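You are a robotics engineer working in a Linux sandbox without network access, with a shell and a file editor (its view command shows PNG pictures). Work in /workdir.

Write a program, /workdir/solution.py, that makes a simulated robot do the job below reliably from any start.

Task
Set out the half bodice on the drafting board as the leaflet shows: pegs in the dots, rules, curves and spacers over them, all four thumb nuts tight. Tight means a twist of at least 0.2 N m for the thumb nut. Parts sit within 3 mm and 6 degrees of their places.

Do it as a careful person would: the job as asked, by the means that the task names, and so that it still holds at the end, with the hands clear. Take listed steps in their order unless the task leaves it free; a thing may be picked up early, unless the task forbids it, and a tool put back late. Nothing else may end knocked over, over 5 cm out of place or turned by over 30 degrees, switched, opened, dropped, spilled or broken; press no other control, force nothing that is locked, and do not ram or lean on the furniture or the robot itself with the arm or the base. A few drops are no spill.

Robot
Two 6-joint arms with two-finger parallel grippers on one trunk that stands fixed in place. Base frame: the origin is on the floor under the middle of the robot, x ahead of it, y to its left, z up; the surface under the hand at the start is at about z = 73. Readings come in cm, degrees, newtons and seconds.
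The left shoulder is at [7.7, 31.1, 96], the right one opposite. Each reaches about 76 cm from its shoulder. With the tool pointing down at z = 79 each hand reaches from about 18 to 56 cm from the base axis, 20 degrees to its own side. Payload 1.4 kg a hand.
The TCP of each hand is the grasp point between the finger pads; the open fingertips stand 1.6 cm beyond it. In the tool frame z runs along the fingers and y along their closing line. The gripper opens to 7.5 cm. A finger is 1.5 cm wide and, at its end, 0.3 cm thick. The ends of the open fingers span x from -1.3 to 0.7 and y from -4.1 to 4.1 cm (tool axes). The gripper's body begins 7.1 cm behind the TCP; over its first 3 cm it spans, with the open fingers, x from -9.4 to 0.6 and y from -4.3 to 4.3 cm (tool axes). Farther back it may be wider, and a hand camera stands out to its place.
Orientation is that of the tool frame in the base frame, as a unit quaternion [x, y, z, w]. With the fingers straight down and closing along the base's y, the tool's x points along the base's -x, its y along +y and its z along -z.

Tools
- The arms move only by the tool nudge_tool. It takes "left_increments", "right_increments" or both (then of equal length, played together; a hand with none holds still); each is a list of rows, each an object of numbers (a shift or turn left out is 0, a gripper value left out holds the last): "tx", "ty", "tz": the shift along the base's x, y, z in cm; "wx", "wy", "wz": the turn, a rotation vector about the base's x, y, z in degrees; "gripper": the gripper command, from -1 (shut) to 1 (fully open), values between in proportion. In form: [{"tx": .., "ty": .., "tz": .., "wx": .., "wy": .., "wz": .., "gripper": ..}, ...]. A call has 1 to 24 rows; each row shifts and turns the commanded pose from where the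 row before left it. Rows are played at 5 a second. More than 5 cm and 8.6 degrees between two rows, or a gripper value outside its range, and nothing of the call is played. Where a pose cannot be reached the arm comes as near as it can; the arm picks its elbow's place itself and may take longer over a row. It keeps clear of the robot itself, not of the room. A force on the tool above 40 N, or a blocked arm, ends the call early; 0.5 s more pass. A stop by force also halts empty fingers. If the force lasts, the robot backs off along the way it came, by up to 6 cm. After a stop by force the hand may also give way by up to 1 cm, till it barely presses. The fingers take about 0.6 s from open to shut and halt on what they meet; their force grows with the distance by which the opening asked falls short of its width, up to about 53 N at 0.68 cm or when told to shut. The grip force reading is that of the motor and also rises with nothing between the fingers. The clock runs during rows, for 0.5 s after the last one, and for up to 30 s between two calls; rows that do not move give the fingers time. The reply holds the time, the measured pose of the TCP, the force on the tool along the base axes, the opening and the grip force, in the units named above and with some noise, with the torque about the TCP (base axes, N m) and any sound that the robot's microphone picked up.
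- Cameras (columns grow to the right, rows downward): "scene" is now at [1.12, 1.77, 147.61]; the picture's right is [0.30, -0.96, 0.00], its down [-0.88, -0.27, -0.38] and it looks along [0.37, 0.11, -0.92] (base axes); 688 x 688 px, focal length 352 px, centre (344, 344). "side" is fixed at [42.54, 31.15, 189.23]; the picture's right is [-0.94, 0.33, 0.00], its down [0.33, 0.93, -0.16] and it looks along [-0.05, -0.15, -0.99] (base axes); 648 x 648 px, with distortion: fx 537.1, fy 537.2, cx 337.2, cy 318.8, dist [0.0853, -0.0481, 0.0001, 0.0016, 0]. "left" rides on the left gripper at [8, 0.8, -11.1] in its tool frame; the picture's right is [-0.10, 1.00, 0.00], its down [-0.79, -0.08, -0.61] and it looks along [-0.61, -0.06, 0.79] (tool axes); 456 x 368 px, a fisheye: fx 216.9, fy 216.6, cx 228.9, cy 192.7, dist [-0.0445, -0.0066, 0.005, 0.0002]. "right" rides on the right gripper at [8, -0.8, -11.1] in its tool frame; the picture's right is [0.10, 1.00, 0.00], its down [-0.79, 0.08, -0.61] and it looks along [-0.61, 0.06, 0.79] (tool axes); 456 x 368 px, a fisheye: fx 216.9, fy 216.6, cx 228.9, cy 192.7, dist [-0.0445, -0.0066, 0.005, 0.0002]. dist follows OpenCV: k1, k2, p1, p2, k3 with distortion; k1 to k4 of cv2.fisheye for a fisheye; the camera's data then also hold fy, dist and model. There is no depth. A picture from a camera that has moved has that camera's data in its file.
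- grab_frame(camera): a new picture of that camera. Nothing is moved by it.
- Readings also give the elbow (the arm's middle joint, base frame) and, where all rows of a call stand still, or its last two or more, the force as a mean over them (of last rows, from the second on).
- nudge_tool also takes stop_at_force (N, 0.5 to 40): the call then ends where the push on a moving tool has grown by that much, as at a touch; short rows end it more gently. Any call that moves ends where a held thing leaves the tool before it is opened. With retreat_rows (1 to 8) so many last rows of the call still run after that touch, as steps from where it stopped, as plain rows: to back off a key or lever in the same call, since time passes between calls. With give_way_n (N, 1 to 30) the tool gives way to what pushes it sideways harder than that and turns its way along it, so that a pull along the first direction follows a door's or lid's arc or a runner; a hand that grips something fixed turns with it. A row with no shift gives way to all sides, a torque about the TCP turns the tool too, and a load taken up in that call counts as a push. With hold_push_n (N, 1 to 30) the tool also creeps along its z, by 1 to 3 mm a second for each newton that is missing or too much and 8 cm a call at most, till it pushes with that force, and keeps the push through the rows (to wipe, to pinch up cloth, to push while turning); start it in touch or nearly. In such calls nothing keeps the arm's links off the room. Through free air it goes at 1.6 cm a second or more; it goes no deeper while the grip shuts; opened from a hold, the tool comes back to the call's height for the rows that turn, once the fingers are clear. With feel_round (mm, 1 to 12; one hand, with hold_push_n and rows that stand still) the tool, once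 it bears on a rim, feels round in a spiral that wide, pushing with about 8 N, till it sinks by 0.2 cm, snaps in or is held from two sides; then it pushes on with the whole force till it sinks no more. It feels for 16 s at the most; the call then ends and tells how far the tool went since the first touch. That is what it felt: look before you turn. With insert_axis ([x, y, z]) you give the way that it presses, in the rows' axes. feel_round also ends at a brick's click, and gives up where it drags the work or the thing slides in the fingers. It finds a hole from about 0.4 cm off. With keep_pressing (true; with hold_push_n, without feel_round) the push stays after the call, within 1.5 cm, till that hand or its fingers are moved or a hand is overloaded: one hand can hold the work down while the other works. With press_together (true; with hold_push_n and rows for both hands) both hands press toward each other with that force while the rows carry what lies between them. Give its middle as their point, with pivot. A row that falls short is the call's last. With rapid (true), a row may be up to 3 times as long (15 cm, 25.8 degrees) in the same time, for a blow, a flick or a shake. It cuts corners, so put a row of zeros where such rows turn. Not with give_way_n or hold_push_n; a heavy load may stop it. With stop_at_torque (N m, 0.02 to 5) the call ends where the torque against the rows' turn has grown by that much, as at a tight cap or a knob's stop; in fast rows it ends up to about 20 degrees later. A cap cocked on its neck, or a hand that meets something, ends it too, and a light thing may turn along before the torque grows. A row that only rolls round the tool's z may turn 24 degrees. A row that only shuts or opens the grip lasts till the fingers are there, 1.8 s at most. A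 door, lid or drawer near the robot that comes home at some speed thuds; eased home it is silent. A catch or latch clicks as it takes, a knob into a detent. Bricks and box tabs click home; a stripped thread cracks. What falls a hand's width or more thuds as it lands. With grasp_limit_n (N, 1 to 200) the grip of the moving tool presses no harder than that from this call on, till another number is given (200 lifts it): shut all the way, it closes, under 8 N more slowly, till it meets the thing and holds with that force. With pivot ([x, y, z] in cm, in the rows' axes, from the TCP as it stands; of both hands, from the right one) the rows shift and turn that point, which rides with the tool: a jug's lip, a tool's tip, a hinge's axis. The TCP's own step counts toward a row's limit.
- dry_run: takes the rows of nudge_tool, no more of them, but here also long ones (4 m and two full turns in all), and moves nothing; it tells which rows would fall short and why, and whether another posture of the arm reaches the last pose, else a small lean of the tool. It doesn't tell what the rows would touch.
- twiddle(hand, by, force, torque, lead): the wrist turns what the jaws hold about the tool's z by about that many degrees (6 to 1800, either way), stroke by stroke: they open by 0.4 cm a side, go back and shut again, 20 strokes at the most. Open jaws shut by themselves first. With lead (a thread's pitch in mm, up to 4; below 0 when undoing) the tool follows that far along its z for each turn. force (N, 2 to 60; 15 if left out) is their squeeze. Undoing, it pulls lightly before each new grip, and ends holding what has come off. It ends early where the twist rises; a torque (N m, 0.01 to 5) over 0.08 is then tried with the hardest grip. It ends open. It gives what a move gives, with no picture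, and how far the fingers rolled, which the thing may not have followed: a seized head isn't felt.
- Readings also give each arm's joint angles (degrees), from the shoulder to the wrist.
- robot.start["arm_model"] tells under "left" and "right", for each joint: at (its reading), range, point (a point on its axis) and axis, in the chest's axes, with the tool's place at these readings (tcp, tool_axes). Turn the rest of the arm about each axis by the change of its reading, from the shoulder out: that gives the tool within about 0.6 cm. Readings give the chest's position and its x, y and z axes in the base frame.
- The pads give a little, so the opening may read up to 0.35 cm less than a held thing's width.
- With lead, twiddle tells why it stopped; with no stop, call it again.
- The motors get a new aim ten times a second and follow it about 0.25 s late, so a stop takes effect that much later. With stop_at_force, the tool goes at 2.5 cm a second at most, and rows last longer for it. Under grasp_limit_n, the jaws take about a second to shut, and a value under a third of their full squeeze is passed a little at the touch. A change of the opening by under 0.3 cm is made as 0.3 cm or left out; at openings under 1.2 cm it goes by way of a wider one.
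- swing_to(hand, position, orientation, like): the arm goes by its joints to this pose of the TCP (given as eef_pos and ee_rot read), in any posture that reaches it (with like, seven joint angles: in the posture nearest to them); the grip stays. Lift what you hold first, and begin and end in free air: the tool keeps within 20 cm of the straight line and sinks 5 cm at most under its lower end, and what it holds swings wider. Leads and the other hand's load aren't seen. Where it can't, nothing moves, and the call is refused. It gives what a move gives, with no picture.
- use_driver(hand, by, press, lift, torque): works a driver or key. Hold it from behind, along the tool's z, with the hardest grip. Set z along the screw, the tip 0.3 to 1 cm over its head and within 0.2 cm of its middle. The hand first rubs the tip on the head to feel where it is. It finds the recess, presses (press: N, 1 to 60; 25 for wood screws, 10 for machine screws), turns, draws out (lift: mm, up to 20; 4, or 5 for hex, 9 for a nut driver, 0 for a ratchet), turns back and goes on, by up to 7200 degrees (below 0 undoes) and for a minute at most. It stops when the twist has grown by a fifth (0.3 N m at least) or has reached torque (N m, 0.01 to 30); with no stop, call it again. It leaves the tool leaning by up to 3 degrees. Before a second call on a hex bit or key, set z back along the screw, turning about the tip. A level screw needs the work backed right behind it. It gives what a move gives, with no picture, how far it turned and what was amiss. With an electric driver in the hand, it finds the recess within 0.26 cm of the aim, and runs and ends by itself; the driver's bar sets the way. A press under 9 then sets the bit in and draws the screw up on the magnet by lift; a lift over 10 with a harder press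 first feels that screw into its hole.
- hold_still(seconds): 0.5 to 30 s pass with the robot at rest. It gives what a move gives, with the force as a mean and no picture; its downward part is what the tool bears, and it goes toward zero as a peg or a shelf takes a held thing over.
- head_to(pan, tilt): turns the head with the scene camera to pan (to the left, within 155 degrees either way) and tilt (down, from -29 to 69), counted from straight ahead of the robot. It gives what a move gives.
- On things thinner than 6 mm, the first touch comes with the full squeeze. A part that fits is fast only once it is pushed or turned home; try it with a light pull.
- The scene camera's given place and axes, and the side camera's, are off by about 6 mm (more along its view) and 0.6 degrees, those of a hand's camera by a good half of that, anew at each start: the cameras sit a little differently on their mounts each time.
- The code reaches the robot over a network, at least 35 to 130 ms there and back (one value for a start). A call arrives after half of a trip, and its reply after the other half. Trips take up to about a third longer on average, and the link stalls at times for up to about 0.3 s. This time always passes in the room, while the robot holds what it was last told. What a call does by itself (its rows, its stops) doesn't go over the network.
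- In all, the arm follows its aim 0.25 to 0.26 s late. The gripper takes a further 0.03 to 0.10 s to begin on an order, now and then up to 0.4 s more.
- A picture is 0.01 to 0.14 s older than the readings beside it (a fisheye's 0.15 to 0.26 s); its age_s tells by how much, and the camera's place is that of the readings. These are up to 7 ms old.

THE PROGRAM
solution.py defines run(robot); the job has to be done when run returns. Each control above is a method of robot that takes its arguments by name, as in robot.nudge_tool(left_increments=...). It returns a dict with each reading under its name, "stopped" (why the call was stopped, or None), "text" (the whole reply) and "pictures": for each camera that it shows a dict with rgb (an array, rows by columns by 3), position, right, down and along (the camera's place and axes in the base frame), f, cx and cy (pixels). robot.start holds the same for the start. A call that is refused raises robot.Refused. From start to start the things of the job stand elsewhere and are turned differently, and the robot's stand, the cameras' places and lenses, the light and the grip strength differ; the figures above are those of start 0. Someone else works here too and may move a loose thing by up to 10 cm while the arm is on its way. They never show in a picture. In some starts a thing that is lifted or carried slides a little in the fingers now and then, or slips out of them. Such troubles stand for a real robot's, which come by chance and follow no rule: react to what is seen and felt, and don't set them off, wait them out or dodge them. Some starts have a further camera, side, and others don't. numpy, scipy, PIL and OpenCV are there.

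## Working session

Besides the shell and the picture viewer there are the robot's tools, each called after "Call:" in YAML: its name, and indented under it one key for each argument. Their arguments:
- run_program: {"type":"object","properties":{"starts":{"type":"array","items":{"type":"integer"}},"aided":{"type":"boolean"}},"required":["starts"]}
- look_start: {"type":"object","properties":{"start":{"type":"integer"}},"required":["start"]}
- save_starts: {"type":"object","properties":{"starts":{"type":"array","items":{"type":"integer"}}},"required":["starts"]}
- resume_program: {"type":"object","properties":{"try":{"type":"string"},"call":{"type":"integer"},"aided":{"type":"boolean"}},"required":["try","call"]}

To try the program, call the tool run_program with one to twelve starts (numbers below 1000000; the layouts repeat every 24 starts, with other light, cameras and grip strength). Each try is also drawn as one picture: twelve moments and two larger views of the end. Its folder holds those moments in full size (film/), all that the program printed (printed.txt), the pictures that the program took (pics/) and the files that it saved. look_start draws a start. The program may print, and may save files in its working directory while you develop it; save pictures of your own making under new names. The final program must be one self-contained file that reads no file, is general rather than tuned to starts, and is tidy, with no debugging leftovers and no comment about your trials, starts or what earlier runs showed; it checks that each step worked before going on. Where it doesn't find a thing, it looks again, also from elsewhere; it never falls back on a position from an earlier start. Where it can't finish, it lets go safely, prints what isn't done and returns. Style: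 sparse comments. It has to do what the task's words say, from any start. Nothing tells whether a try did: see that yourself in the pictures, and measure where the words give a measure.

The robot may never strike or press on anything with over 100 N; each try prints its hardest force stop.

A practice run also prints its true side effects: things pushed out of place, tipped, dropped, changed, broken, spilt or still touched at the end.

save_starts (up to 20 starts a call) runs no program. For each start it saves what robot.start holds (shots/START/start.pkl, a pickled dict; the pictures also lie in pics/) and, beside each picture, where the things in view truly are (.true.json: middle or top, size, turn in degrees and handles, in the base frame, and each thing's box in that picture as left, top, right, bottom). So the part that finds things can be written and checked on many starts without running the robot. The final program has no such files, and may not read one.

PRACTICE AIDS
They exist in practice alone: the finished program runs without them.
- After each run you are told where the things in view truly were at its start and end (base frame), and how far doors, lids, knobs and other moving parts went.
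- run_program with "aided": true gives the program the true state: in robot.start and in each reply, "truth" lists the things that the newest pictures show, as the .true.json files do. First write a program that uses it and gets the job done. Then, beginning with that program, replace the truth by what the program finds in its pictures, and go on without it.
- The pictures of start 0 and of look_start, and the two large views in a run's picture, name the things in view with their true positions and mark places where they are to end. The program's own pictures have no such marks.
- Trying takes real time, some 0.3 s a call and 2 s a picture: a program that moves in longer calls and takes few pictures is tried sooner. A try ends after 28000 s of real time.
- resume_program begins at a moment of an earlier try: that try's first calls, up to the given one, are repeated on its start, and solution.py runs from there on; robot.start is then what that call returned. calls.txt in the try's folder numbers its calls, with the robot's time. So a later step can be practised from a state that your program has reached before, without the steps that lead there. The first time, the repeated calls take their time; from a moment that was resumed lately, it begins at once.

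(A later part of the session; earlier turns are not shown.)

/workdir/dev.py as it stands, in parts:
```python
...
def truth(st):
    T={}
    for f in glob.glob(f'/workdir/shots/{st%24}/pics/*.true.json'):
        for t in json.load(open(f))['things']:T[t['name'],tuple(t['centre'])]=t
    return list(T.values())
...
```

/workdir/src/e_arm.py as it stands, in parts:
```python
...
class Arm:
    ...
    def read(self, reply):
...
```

```bash
cd /workdir && awk '/PLAN the blue/,/confirm.*blue/' runs/034_start52/notes.txt | grep -E "PLAN|grip|dip|MISS|down|rock|held.*\[[1-9]\]|TRUTH|confirm" | cut -c1-190 | head -70; python3 - <<'E'
exec(open('dev.py').read())
print([(t['name'],t['centre'],t['yaw']) for t in truth(52) if 'board' in t['name']])
E
```

```text
c345 t618 w739 PLAN the blue part left seat 1.98 tilt 10.00 [ 17.  39. 110.  23.   4.  17.] [-28.  62.  58.  56.  10.  60.]
c355 t634 w755 grip blue over 0.10 off [1.23 0.55 1.61] width 2.52
c359 t642 w765 held #359 blue 0.90 98.70 [3] moved [ 7.06  0.08 -0.63] [-0.08  0.14 -0.22]
c378 t668 w801 dip 0.09 -0.06 [ 0.21  0.17  0.69 -0.31  0.08 -0.22] [-5.0, 2.7, 5.8]
c379 t668 w802 MISSED blue
c379 t668 w802 TRUTH blue [([49.6, 7.7, 78.7], -88.0, 1)]
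c423 t726 w877 dip 0.08 -0.01 [ 3.56 -0.12  4.31 -0.45  4.1  -0.24] [-5.0, 2.5, 3.6]
c424 t726 w878 MISSED blue
c424 t726 w878 TRUTH blue [([49.5, 7.8, 78.7], -88.0, 1)]
c471 t787 w966 dip 0.11 0.05 [2.77 0.75 3.2  0.47 2.66 0.73] [3.5, -1.2, 4.1]
c472 t787 w967 MISSED blue
c472 t787 w967 TRUTH blue [([49.5, 7.9, 78.7], -88.0, 1)]
c536 t876 w1074 dip 0.13 0.05 [ 1.84 -0.49  2.28 -0.8   1.73 -0.58] [-11.8, 6.1, 2.2]
c537 t876 w1075 MISSED blue
c537 t876 w1075 TRUTH blue [([49.5, 7.8, 78.7], -88.0, 1)]
c582 t935 w1145 dip 0.19 0.12 [ 1.54 -0.3   2.41 -0.53  2.39 -0.24] [-4.5, 2.4, 4.7]
c583 t935 w1146 MISSED blue
c583 t935 w1146 TRUTH blue [([49.5, 7.8, 78.7], -87.0, 0)]
c622 t985 w1210 dip 0.12 -0.06 [2.74 1.12 3.57 0.6  3.33 0.66] [-1.2, 1.3, 2.8]
c623 t985 w1211 MISSED blue
c623 t985 w1211 TRUTH blue [([49.5, 7.9, 78.7], -88.0, 1)]
c659 t1032 w1274 dip 0.05 -0.19 [-0.81  1.42  0.13  1.64  0.48  2.29] [-2.3, 0.5, 3.5]
c660 t1032 w1275 MISSED blue
c660 t1032 w1275 TRUTH blue [([49.6, 8.0, 78.8], -87.0, 0)]
c676 t1052 w1303 held #676 blue 0.77 97.80 [4] moved [-8.29  0.15  0.54] [ 0.06 -0.   -0.25]
c694 t1077 w1333 dip 0.46 0.32 [-0.28 -2.54  0.16 -2.85 -0.4  -2.63] [-1.0, 0.0, 1.5]
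c695 t1079 w1337 down 1.30 [ 1.84 -0.35] [-0.13 -0.26 -0.25] [9.6, -5.2, -1.6]
c696 t1080 w1342 down 0.63 [1.96 0.73] [ 0.22 -0.33 -0.24] [0.9, -1.3, 2.6]
c697 t1082 w1346 down -0.12 [1.81 0.62] [ 0.15 -0.29 -0.23] [-0.3, -1.2, 1.4]
c698 t1082 w1347 TRUTH blue [([49.6, 8.4, 75.9], -88.0, 0)]
c700 t1088 w1365 rocked 4 -0.33 [-1.11  1.42]
c701 t1089 w1368 down -0.34 [0.02 1.33] [0.41 0.23 0.04] [1.7, -3.2, 2.7]
c705 t1093 w1376 confirm #705 blue 0.89 171 True [-1.    0.18  0.1 ] [-0.02  0.63  0.04]
[('drafting board', [37.3, 11.6, 75.9], -88.0)]
```

```bash
cd /workdir && grep -E "held #(359|361|36[0-9]|37[0-9]|66[0-9]|67[0-9]) " runs/034_start52/notes.txt | cut -c1-150; python3 vn.py 034_start52 359 676 -k 2 -n 2
```

```text
c359 t642 w765 held #359 blue 0.90 98.70 [3] moved [ 7.06  0.08 -0.63] [-0.08  0.14 -0.22]
c362 t645 w770 held #362 blue 0.87 111 [0] moved [-0.27  0.02 -0.25] [-0.04 -0.06  0.01]
c375 t664 w791 held #375 blue 0.90 114 [0] moved [-0.3  -0.01 -0.2 ] [-0.04 -0.03  0.02]
c662 t1033 w1279 held #662 blue 0.68 100 [0] moved [0.5  0.06 0.4 ] [ 0.07 -0.07 -0.24]
c665 t1036 w1285 held #665 blue 0.67 99 [0] moved [0.68 0.04 0.46] [ 0.07 -0.25 -0.19]
c676 t1052 w1303 held #676 blue 0.77 97.80 [4] moved [-8.29  0.15  0.54] [ 0.06 -0.   -0.25]
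c679 t1055 w1307 held #679 blue 0.78 111 [0] moved [ 0.2  -0.05  0.45] [0.07 0.05 0.04]
```

View /workdir/v/a.png

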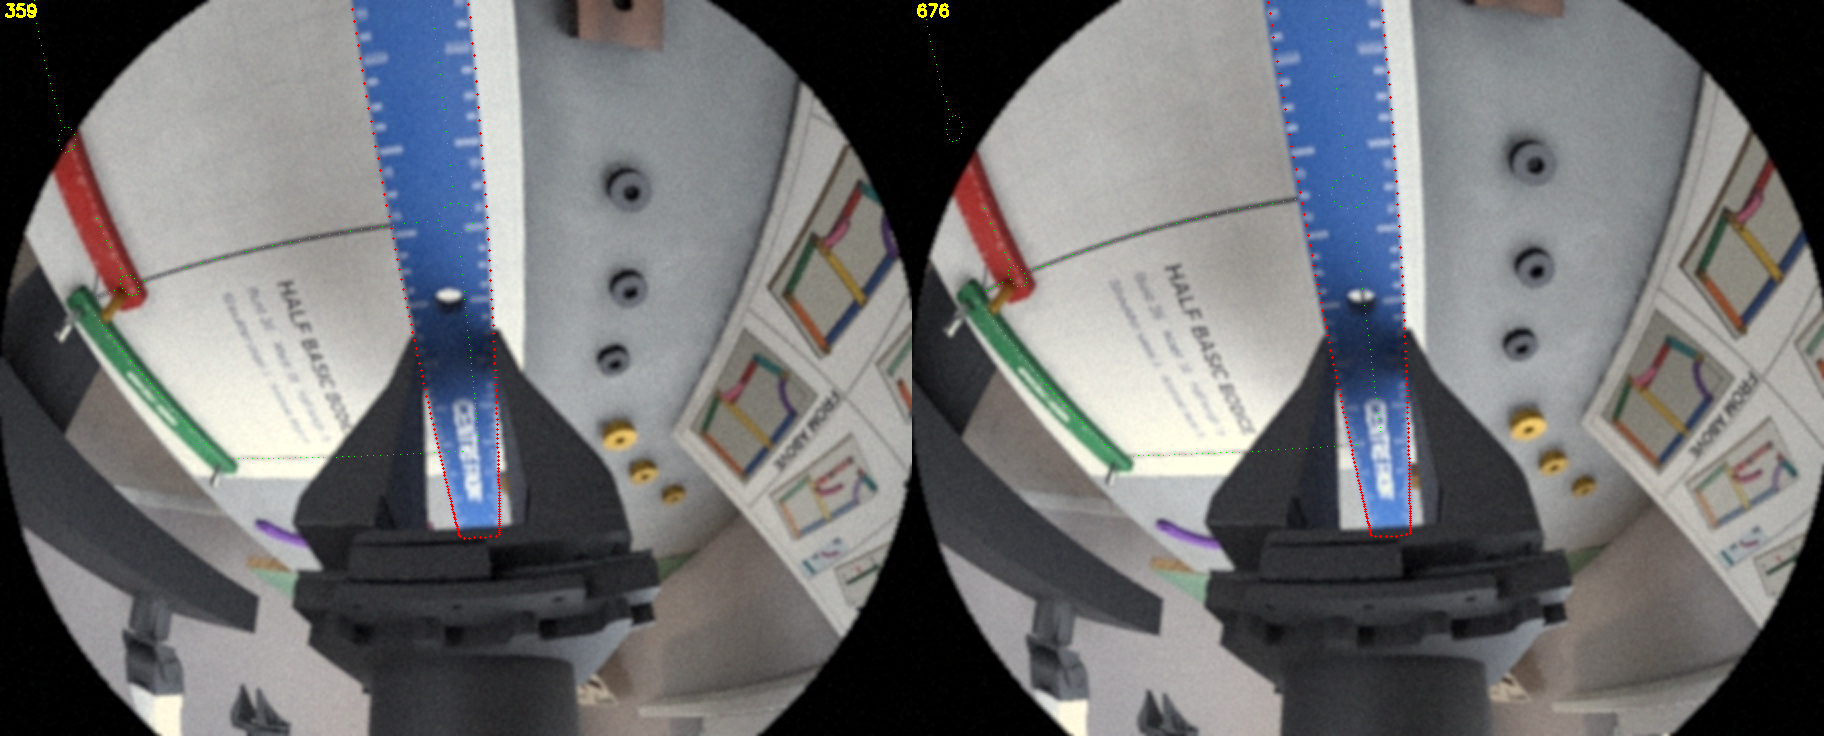

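```bash
cd /workdir && ls && wc -l src/*.py && cat final.sh mk.sh main.py
```

```text
an1.py
an10.py
an11.py
an12.py
an13.py
an14.py
an15.py
an16.py
an17.py
an18.py
an19.py
an2.py
an20.py
an21.py
an22.py
an23.py
an24.py
an25.py
an26.py
an27.py
an28.py
an29.py
an3.py
an30.py
an31.py
an32.py
an33.py
an34.py
an35.py
an36.py
an37.py
an38.py
an4.py
an40.py
an41.py
an42.py
an43.py
an44.py
an45.py
an46.py
an47.py
an48.py
an49.py
an5.py
an50.py
an6.py
an7.py
an8.py
an9.py
blob.py
cam.py
ck.py
dev.py
devnote.py
discs.pkl
e1.py
ed.py
exp1.py
exp10.py
exp11.py
exp12.py
exp13.py
exp14.py
exp15.py
exp16.py
exp17.py
exp18.py
exp2.py
exp3.py
exp4.py
exp5.py
exp6.py
exp7.py
exp8.py
exp9.py
final.sh
kin.py
ln.sh
main.py
mk.sh
mont.py
pics
runs
shots
sm.py
solution.py
src
src_031
src_033
src_034
start0
t1.py
tab.py
trk.py
v
vm.py
vn.py
  123 src/a_geom.py
   84 src/b_kin.py
  142 src/c_parts.py
  253 src/d_pic.py
  227 src/e_arm.py
  328 src/f_table.py
  184 src/g_plan.py
  166 src/h_stock.py
  359 src/i_hands.py
   79 src/j_job.py
 1945 total
#!/bin/sh
cat src/*.py | grep -v '#D$' > solution.py
python3 -c "import solution" && python3 -m pyflakes solution.py 2>/dev/null
wc solution.py
#!/bin/sh
cat src/*.py "$@" > solution.py
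WALL=11000;TROUBLES=12
class Enough(Exception): pass
_ck=checkpoint;_note=note;NT=[0]
def note(tag,*a):
    _note(tag,*a);NT[0]+=tag=='TROUBLE'
def checkpoint(job):
    _ck(job)
    if not NT[1:] and (time.time()-W0>WALL or NT[0]>=TROUBLES): NT.append(1);raise Enough()
def run(robot):
    robot=Spy(robot)
    j=restore(Job,robot,BLOB) if 'BLOB' in globals() else Job(robot)
    try:
        if j.board is None: j.survey();checkpoint(j)
        if not any(t.lifted for t in j.things): j.take_stock()
        for place in STEPS[sum(t.place is not None and (t.shape is not NUT or t.tight) for t in j.things):]: j.set_out(place)
        j.withdraw();j.scene();note('DONE')
    except Exception: note('EXC',traceback.format_exc())
    import resource;note('cpu',time.process_time(),'MB',resource.getrusage(0).ru_maxrss/1024)
    NT.append(1);keep(j)
```

```bash
cd /workdir && cat src/i_hands.py
```

```text
# ---------------------------------------------------------------- taking and putting

PAD = np.array([[0.0, 0.0, 1.2]])
SLIDES = [(0, 0), (0.4, 0), (-0.4, 0), (0.8, 0), (-0.8, 0), (0, 3), (0, -3), (0, 6), (0, -6)]
PECKS = vec((0, 0, 1, -1, 0, 0, 2, -2), (0, 0, 0, 0, 0.8, -0.8, 0, 0), 0) * 0.12


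def gripped(grip, start, tool):
    """A part's pose in the tool's frame once the jaws have squared it up between them."""
    off = shift(-PAD[0]) @ inv(start @ grip) @ tool @ shift(PAD[0])
    kept = pose(about(1, rotvec(off[:3, :3])[1]), off[:3, 3] * (1, 0, 1))
    return inv(grip @ shift(PAD[0]) @ kept @ shift(-PAD[0]))


def turned_like(shape, T, model):
    """T, turned as near to model as the part's symmetry allows."""
    if shape.round:
        return flat(*T[:3, 3], yaw_of(model))
    turned = T @ turns(shape)
    return turned[np.abs(wrap(yaw_of(turned) - yaw_of(model))).argmin()]


def holding(arm, shape):
    return abs(arm.opening - shape.width + 0.12) < 0.35


class Hands(Stock):
    def approach(self, leg, thing):
        """Bring the fingertips just over a thing, by sight. Gives its pose; None if it lies otherwise than planned."""
        arm, shape = leg.arm, thing.shape
        opening = 0 if leg.kind == "drag" else gape(shape)
        tips = lowest_corner(leg.grip, opening)
        self.travel(arm, lift(max(CARRY - leg.start[2, 3] - tips, shape.height - tips + 2.5)) @ leg.start @ leg.grip, opening)
        arm.hold()
        self.sight(arm, thing, True)
        for attempt in range(5):
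            start = turned_like(shape, thing.pose, leg.start)
            if (apart(start, leg.start) > 1.5 or abs(wrap(yaw_of(start) - yaw_of(leg.start))) > rad(10)
                    or slack(arm.solve(start @ leg.grip)) < -2):
                self.rise(arm)
                return None
            T = lift(shape.height - tips + 0.8) @ start @ leg.grip
            if attempt == 4 or attempt and norm((apply(T, PAD) - apply(arm.tool, PAD))[:, :2]) < 0.25:
                return start
            if attempt:
                arm.line(lift(2) @ T, rest=0)
            arm.line(T, rest=3)
            self.sight(arm, thing, False)

    @staticmethod
    def come_down(arm, T):
        """Land at T from above; the joints' friction is taken up better each time."""
        for attempt in range(3):
            if attempt:
                arm.line(lift(1.8) @ T, rest=0)
            arm.line(T, speed=1.3, rest=3)
            note("land", (apply(arm.tool, PAD) - apply(T, PAD))[0] * 10)  #D
            if norm((apply(arm.tool, PAD) - apply(T, PAD))[0, :2]) < 0.25:
                return

    def take(self, leg, thing, start):
        """Grip a thing, with the fingertips down on what it stands on, and lift it."""
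        arm, shape = leg.arm, thing.shape
        T = start @ leg.grip
        ground = lowest_corner(T, gape(shape))
        grounded = shape is not PEG or not thing.lifted
        self.come_down(arm, arm.raised(T, 0.45 * grounded, PAD))
        over = arm.touch(ground) if grounded else 0
        if over > 0.6:
            raise Trouble(f"the fingers came down on something beside the {thing.name}")
        arm.hold(5, opening=0)
        note("grip", thing.name, "over", over, "off", (apply(arm.tool, PAD) - apply(T, PAD))[0] * 10, "width", arm.opening)  #D
        if not holding(arm, shape):
            raise Trouble(f"the fingers did not close on the {thing.name}")
        settled = lift(grounded * (ground - lowest_corner(arm.tool, arm.opening))) @ arm.tool
        arm.gripped = gripped(leg.grip, start, settled)
        arm.load, arm.origin = (thing, arm.gripped), settled @ arm.gripped
        thing.lifted = True
        if shape is PEG:
            arm.line(lift(2.2) @ arm.tool, speed=0.7, rest=0, free=False)
        self.rise(arm)

    def drag(self, leg, thing, start):
        arm, way = leg.arm, (leg.end - leg.start)[:3, 3]
        T = start @ leg.grip
        self.come_down(arm, arm.raised(T, 0.45, PAD))
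        over = arm.touch(lowest_corner(T, 0))
        note("drag", over, way, (arm.tool - T)[:3, 3] * 10)  #D
        arm.line(shift(way - 0.8 * UP) @ arm.tool, speed=0.6, rest=1, free=False)
        note("dragged", (arm.tool - T)[:3, 3] - way, arm.reply[arm.hand + "_ft_force"])  #D
        thing.pose = shift(way) @ start
        self.rise(arm)
        arm.hold()
        self.sight(arm, thing, True)

    def rise(self, arm):
        T = arm.tool
        lowest = apply(T, PAD)[0, 2] - 0.5 if arm.load is None else (T @ arm.load[1])[2, 3]
        if lowest < CARRY - 0.5:
            arm.line(lift(CARRY - lowest) @ T, rest=0)

    def let_go(self, arm, opening):
        arm.hold(4, opening=opening)
        arm.load = None
        self.rise(arm)

    @staticmethod
    def see_peg(arm, picture):
        """A peg is loose in the rack, so its tip may hang to one side. Close over its hole the tip cannot be told from it."""
        T, ahead = arm.tool @ arm.load[1], about(2, yaw_of(arm.tool))[:, 0]
        if T[2, 3] > TOP + 1.8:
            slide = np.clip(picture.peg_tip(T, ahead), -1, 1)
            T = pose(rot(np.cross(ahead, UP) * slide / PEG_LENGTH) @ T[:3, :3], T[:3, 3] + slide * ahead)
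            note("held", picture, arm.load[0], T, 1.0, 0, "slide", slide * 10, "lean", deg(ahead @ T[:3, 2]))  #D
            truth_note("peg")  #D
            arm.load = arm.load[0], inv(arm.tool) @ T

    @staticmethod
    def see_load(arm, picture):
        """Measure how the load sits in the fingers; it may have slid or tipped between the pads."""
        thing, tool = arm.load[0], arm.tool
        shape = thing.shape
        frame = pose(about(2, yaw_of(tool)), apply(tool, PAD)[0])
        doubt = (rad(0.4), rad(1.2), 1e-4 if shape.round else rad(0.7), 0.2, 0.1, 0.04)
        fits = []
        for slide, tip in SLIDES:
            start = frame @ pose(about(1, rad(tip)), (slide, 0, 0)) @ inv(frame) @ tool @ arm.gripped
            T, share, count = picture.fit_part(shape, start, frame, doubt, (3, 2, 1.5))
            fits.append(((0.75 if shape.round else 0.9) * count - 3 if fits else count, share, T))
            if fits[0][1] > 0.92:
                break
        best = max(fits, key=lambda fit: fit[0])
        _, share, T = best
        note("held", picture, thing, T, share, best[0], [k for k, f in enumerate(fits) if f is best], "moved", (inv(frame) @ T @ inv(tool @ arm.gripped) @ frame)[:3, 3] * 10, deg(rotvec((inv(frame) @ T @ inv(tool @ arm.gripped) @ frame)[:3, :3])))  #D
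        if share > (0.36 if shape is SPACER else 0.45):
            arm.load = thing, inv(tool) @ T
            if best is not fits[0]:
                arm.gripped = arm.load[1]

    def check_load(self, arm):
        thing = arm.load[0]
        if not holding(arm, thing.shape):
            raise Trouble(f"the {thing.name} slipped out of the fingers")
        picture = arm.look()
        (self.see_peg if thing.shape is PEG else self.see_load)(arm, picture)
        return picture

    def inspect(self, arm, board):
        """From one picture: how the load sits in the fingers, and where the board is. board is where it was last seen."""
        thing, picture = arm.load[0], self.check_load(arm)
        hide_thing(picture, thing.shape, arm.tool @ arm.load[1])
        self.hide_known(picture, thing)
        seen = self.see_board(picture)
        note("board", picture, None, seen, *picture.quality[:2], "moved", None if seen is None else apply(seen @ inv(self.board), arm.tool[:3, 3]) * 10 - arm.tool[:3, 3] * 10)  #D
        if seen is None and picture.shows(apply(self.board, LINES[0])).sum() > 80:
            raise Trouble("the board is not where it was")
        return board if seen is None else seen

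    def carry_over(self, arm, T):
        self.travel(arm, lift(max(CARRY - T[2, 3], 3)) @ T @ inv(arm.load[1]))
        arm.hold()

    def lay_down(self, arm, end):
        thing = arm.load[0]
        self.carry_over(arm, end)
        self.check_load(arm)
        arm.line(lift(2.0 if thing.shape is PEG else 1.0) @ end @ inv(arm.load[1]))
        self.push_down(arm, end)
        thing.pose = levelled(arm.tool @ arm.load[1], end[2, 3])
        self.let_go(arm, gape(thing.shape))

    def line_up(self, arm, board, entry, mouths):
        """Bring the load's holes right over the mouths, by sight. Gives the board's pose as last seen."""
        shape = arm.load[0].shape
        gap = 0.5 + 0.022 * norm(mouths[-1] - mouths[0])
        for attempt in range(7):
            points, targets = apply(arm.load[1], shape.holes), apply(board, mouths)
            step, _, miss = arm.wrist_step(points, targets)
            over = (apply(arm.tool, points) - targets)[:, 2].min()
            note("aim", "step", deg(step), "miss", miss * 10, "over", over)  #D
            if not 0.5 * gap < over < gap + 0.7 or np.abs(step).max() > rad(1.5):
                hover = arm.raised(board @ entry @ inv(arm.load[1]), gap, points)
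                if over < gap + 1.5:
                    arm.line(lift(2) @ hover, rest=0)
                arm.line(hover, rest=3)
            elif miss < 0.07 or attempt == 6:
                break
            else:
                arm.trim(points, targets, 0.04)
            board = self.inspect(arm, board)
        return board

    def seat(self, leg, thing, place):
        """Bring the held thing's holes onto the pins, or a peg's tip into its hole."""
        arm, shape = leg.arm, thing.shape
        end = inv(self.board) @ leg.end
        order = norm((apply(end, shape.holes)[:, None] - place.mouths)[..., :2], axis=2).argmin(1)
        mouths = place.mouths[order] - 0.05 * UP
        span = mouths[-1] - mouths[0]
        entry = pose(rot(np.cross(span, UP) * span[2] / (span @ span + 1e-9)) @ end[:3, :3])
        entry[:3, 3] = (mouths - apply(entry, shape.holes))[[0, -1]].mean(0)
        self.carry_over(arm, leg.end)
        board = self.inspect(arm, self.board)
        for peck in PECKS @ about(2, yaw_of(leg.end @ leg.grip) - yaw_of(board)).T:
            board = self.line_up(arm, board, shift(peck) @ entry, mouths + peck)
            points, targets = apply(arm.load[1], shape.holes), apply(board, mouths)
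            z = targets[:, 2].mean()
            depth = z - arm.dip(points.mean(0), z - 0.55)
            shallowest = (targets - apply(arm.tool, points))[:, 2].min()
            note("dip", depth, shallowest, arm.arc_misses(arm.q, points, targets).ravel() * 10, arm.reply[arm.hand + "_ft_force"])  #D
            if shape is NUT and depth > 0.07 and self.catch_thread(arm, board @ end, z):
                return board @ end
            if shape is not NUT and depth > 0.25 and self.push_home(arm, board @ end, z, shape.holes[place.studs[order]]):
                return board @ end
            arm.look(); note("MISSED", thing.name); truth_note(thing.name)  #D
            height = apply(arm.tool, points)[:, 2].mean()
            if z - height < 0.55:
                higher = inv(arm.tool) @ lift(0.7 * np.clip(shallowest - 0.08, -0.4, 0.4)) @ arm.tool
                arm.gripped, arm.load = higher @ arm.gripped, (thing, higher @ arm.load[1])
            arm.line(lift(z + 3 - height) @ arm.tool, rest=2)
            board = self.inspect(arm, board)
        raise Trouble(f"the {thing.name} does not go on")

    def push_down(self, arm, goal):
        """Lower the load to goal in short steps. Gives how far over it the load stops."""
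        held = arm.load[1]
        left = (arm.tool @ held)[2, 3] - goal[2, 3]
        for _ in range(8):
            arm.line(lift(max(left - 1.1, -0.5)) @ goal @ inv(held), speed=0.6, rest=1, free=False)
            before, left = left, (arm.tool @ held)[2, 3] - goal[2, 3]
            note("down", left, (inv(goal) @ arm.tool @ held)[:2, 3] * 10, deg(rotvec((inv(goal) @ arm.tool @ held)[:3, :3])), arm.reply[arm.hand + "_ft_force"])  #D
            if left > before - 0.15 or left < 0.05:
                break
        return left

    def push_home(self, arm, goal, z, on_studs):
        """Push the load down from the mouths at height z. A hole may catch on a stud's ledge and has to be rocked off it."""
        if arm.load[0].shape is PEG:
            return self.push_down(arm, lift(0.2) @ goal) < 0.4
        left, held = self.push_down(arm, goal), arm.load[1]
        for force in (4, 6, 7) if len(on_studs) and goal[2, 3] + left < z - 0.55 else ():
            arm.look(); truth_note(arm.load[0].name)  #D
            for point in apply(held, on_studs):
                arm.rock(point, force)
            note("rocked", force, (arm.tool @ held)[2, 3] - goal[2, 3], (inv(goal) @ arm.tool @ held)[:2, 3] * 10)  #D
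            if apart(arm.tool @ held, goal) > 0.9:
                return False
            left = self.push_down(arm, goal)
            if left < 0.2:
                break
        return left < 0.3 and apart(arm.tool @ held, goal) < 0.5

    def catch_thread(self, arm, seat, stud_top):
        """Turn the held nut with a light push. True if it has sunk onto its stud."""
        held = arm.load[1]
        yaws = turning_room(arm, self.relief(arm.load[0]), seat, inv(held))
        height = stud_top - seat[2, 3]
        wind(arm, seat, inv(held), yaws[-1] if len(yaws) else nut_yaw(arm, seat) - 0.5, (height - 0.5, height - 0.8), free=False)
        sunk = stud_top - (arm.tool @ held)[2, 3]
        note("thread", sunk, (inv(seat) @ arm.tool @ held)[:2, 3] * 10, arm.reply[arm.hand + "_ft_force"], arm.reply[arm.hand + "_moment"])  #D
        return sunk > 0.35 and apart(arm.tool @ held, seat) < 0.5

    def confirm(self, arm, thing):
        """Let go, and look whether the thing lies in its place."""
        shape = thing.shape
        self.let_go(arm, shape.width + 0.8)
        for _ in range(2):
            arm.hold()
            picture = arm.look()
            fingers = picture.open.copy()
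            self.hide_known(picture)
            board = self.see_board(picture)
            goal = (self.board if board is None else board) @ thing.place.pose
            picture.open = fingers
            doubt = (rad(1), rad(1), 1e-4 if shape.round else rad(1), 0.2, 0.2, 0.2)
            T, share, count = picture.fit_part(shape, goal, goal, doubt, (4, 2.5, 1.5), TOP)
            note("confirm", picture, thing, T, share, count, board is not None, (inv(goal) @ T)[:3, 3] * 10, deg(rotvec((inv(goal) @ T)[:3, :3])))  #D
            truth_note(thing.name)  #D
            if share > least_share(shape) or thing.tight:
                return
            arm.line(lift(4) @ arm.tool)
        thing.place = None
        raise Trouble(f"the {thing.name} does not lie in its place")

    def run_down(self, thing):
        """Screw a nut down, stroke by stroke, and tighten it."""
        relief, seat, (G, own) = self.relief(thing), thing.pose, grips(NUT)
        options = [(arm, grip, turning_room(arm, relief, seat, grip), cost + 0.7 * arm.parked)
                   for arm in self.arms for grip, cost in zip(G, own)]
        arm, grip, yaws, _ = min(options, key=lambda option: option[3] + 80 / (len(option[2]) + 0.01))
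        if len(yaws) < 5:
            raise Trouble("there is no room to turn the nut")
        yaws = yaws[thing.spared:max(len(yaws) - thing.spared, thing.spared + 4)]
        note("strokes", arm.hand, deg(lean_of(grip @ pose(about(1, np.pi)))), deg(yaws[0] - yaws[-1]), deg(arm.solve(round_nut(seat, yaws[[0, -1]], grip))).round().tolist())  #D
        if apart(arm.tool @ inv(grip), seat) > 0.5 or abs(arm.tool[2, 2] - grip[2, 2]) > 0.01 or not holding(arm, NUT):
            self.clear_hands()
            self.travel(arm, round_nut(seat, yaws[0], grip, 4.5), gape(NUT) + 1.2)
            arm.line(round_nut(seat, yaws[0], grip), speed=1.0)
        snug, begun = False, thing.turned
        while thing.turned < begun + rad(3000):
            if not any(wind(arm, seat, grip, yaws[0], rapid=True, free=thing.turned < rad(500), regrip=gape(NUT)) for _ in range(2)):
                thing.spared += 2
                raise Trouble("the hand could not swing round the nut")
            note("back", (arm.tool @ inv(grip))[:3, 3] - seat[:3, 3], arm.opening)  #D
            if not holding(arm, NUT):
                self.confirm(arm, thing)
                raise Trouble("the fingers missed the nut")
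            if snug and tighten(arm, seat, grip):
                thing.tight = True
                return arm
            brisk = thing.turned + yaws[0] - yaws[-1] < rad(1850)
            snug = not wind(arm, seat, grip, yaws[-1], rapid=brisk, rest=0, free=False, stop_at_torque=0.25)
            thing.turned += yaws[0] - nut_yaw(arm, seat)
            note("cw", deg(thing.turned), (arm.tool @ inv(grip))[:3, 3] - seat[:3, 3], arm.opening, arm.reply[arm.hand + "_ft_force"], arm.reply[arm.hand + "_moment"])  #D
        raise Trouble("the nut does not get tight")

    def set_aside(self, arm):
        """Lay the load on the bare board, or else back where it came from."""
        thing, held = arm.load
        self.rise(arm)
        self.follow_board(self.scene())
        relief = self.relief(thing)
        costs, ends = grip_costs(arm, relief, thing.shape, resting_places(self.board, relief, thing.shape), inv(held)[None], gape(thing.shape))
        self.lay_down(arm, ends[costs.argmin(), 0] if np.isfinite(costs).any() else arm.origin)

    def clear_hands(self):
        for arm in self.arms:
            if arm.load is not None and holding(arm, arm.load[0].shape):
                self.set_aside(arm)
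            elif not arm.parked:
                self.let_go(arm, arm.opening + 1 if arm.opening > 0.4 else 0)


def nut_yaw(arm, seat):
    x, y = seat[:2, 3] - arm.foot[:2]
    return np.arctan2(y, x) + wrap(yaw_of(arm.tool) + np.pi - np.arctan2(y, x))


def wind(arm, seat, grip, yaw, heights=(NUT_HOLD, NUT_HOLD), rapid=False, rest=1, **options):
    """Swing the hand round a stud."""
    start = nut_yaw(arm, seat)
    n = int(abs(deg(yaw - start)) / (14 if rapid else 7.5)) + 2
    t = (np.arange(1, n + 1) / n + eased(n)) / 2 if rapid else np.linspace(0.04, 1, n)
    path = round_nut(seat, start + t * (yaw - start), grip, np.interp(t, (0, 1), heights))
    return arm.follow(arm.solve(path), rest, rapid=rapid, **options)


def tighten(arm, seat, grip):
    """Turn on in small steps till the wrist feels twice the twist that is asked for, on top of its own friction."""
    start, twists = nut_yaw(arm, seat), []
    for step in rad(np.arange(2, 30, 2)):
        arm.follow([arm.solve(round_nut(seat, start - step, grip))], free=False)
        twists.append(arm.reply[arm.hand + "_moment"][2])
        if min(twists[-2:]) > 0.5 and len(twists) > 1:
            break
    note("tighten", twists)  #D
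    return max(twists) > 0.42
```

```bash
cd /workdir && cat src/j_job.py
```

```text
# ---------------------------------------------------------------- the job

class Job(Hands):
    def choose(self, place):
        """The thing that is easiest to bring to a place, and the first leg of its way."""
        options = [(plan(self.arms, self.relief(thing), self.board, thing, self.board @ place.pose), thing)
                   for thing in self.loose(place.shape) if thing.pose is not None]
        options = [(leg, thing) for leg, thing in options if leg is not None]
        return min(options, key=lambda o: o[0].cost + 6 * self.doubts(place.shape, o[1].pose), default=(None, None))

    def bring(self, place):
        """Take one leg toward filling a place. Gives the arm that filled it, if one did."""
        leg, thing = self.choose(place)
        if leg is None:
            self.hunt(place.shape)
            leg, thing = self.choose(place)
        if leg is None:
            raise Trouble(f"nothing for {place.name} is in sight and in reach")
        arm = leg.arm
        note("PLAN", place.name, arm.hand, leg.kind, leg.cost, "tilt", deg(lean_of(leg.grip @ pose(about(1, np.pi)))), deg(arm.solve(leg.start @ leg.grip)).round(), deg(arm.solve(leg.end @ leg.grip)).round())  #D
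        start = self.approach(leg, thing)
        if start is None:
            return None
        if leg.kind == "drag":
            return self.drag(leg, thing, start)
        self.take(leg, thing, start)
        if leg.kind == "relay":
            return self.lay_down(arm, leg.end)
        try:
            self.seat(leg, thing, place)
        except Trouble:
            if holding(arm, thing.shape):
                raise
        thing.place, thing.pose, arm.load = place, self.board @ place.pose, None
        return arm

    def set_out(self, place):
        """Fill one place. After any trouble the hands are freed and the table is looked over anew."""
        upset = False
        for _ in range(16):
            checkpoint(self)  #D
            try:
                if upset:
                    self.clear_hands()
                    self.take_stock()
                    upset = False
                arm = None if any(thing.place is place for thing in self.things) else self.bring(place)
                for thing in self.things:
                    if thing.place is place:
                        return self.confirm(self.run_down(thing) if place.shape is NUT else arm, thing)
            except (Trouble, self.robot.Refused) as trouble:
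                note("TROUBLE", trouble)  #D
                print(f"Trying again for {place.name}: {trouble}.")
                upset = True
        raise Trouble(f"{place.name} could not be set")

    def withdraw(self):
        for _ in range(3):
            try:
                self.clear_hands()
                return self.park_all()
            except (Trouble, self.robot.Refused) as trouble:
                print(f"Trying again to withdraw: {trouble}.")


def run(robot):
    job, to_do = Job(robot), list(STEPS)
    try:
        job.survey()
        job.take_stock()
        while to_do:
            job.set_out(to_do[0])
            to_do.pop(0)
        print("The half bodice is set out and its nuts are tight.")
    except Exception as trouble:
        print(f"Gave up: {trouble}. Not done: {', '.join(place.name for place in to_do)}.")
    job.withdraw()
```

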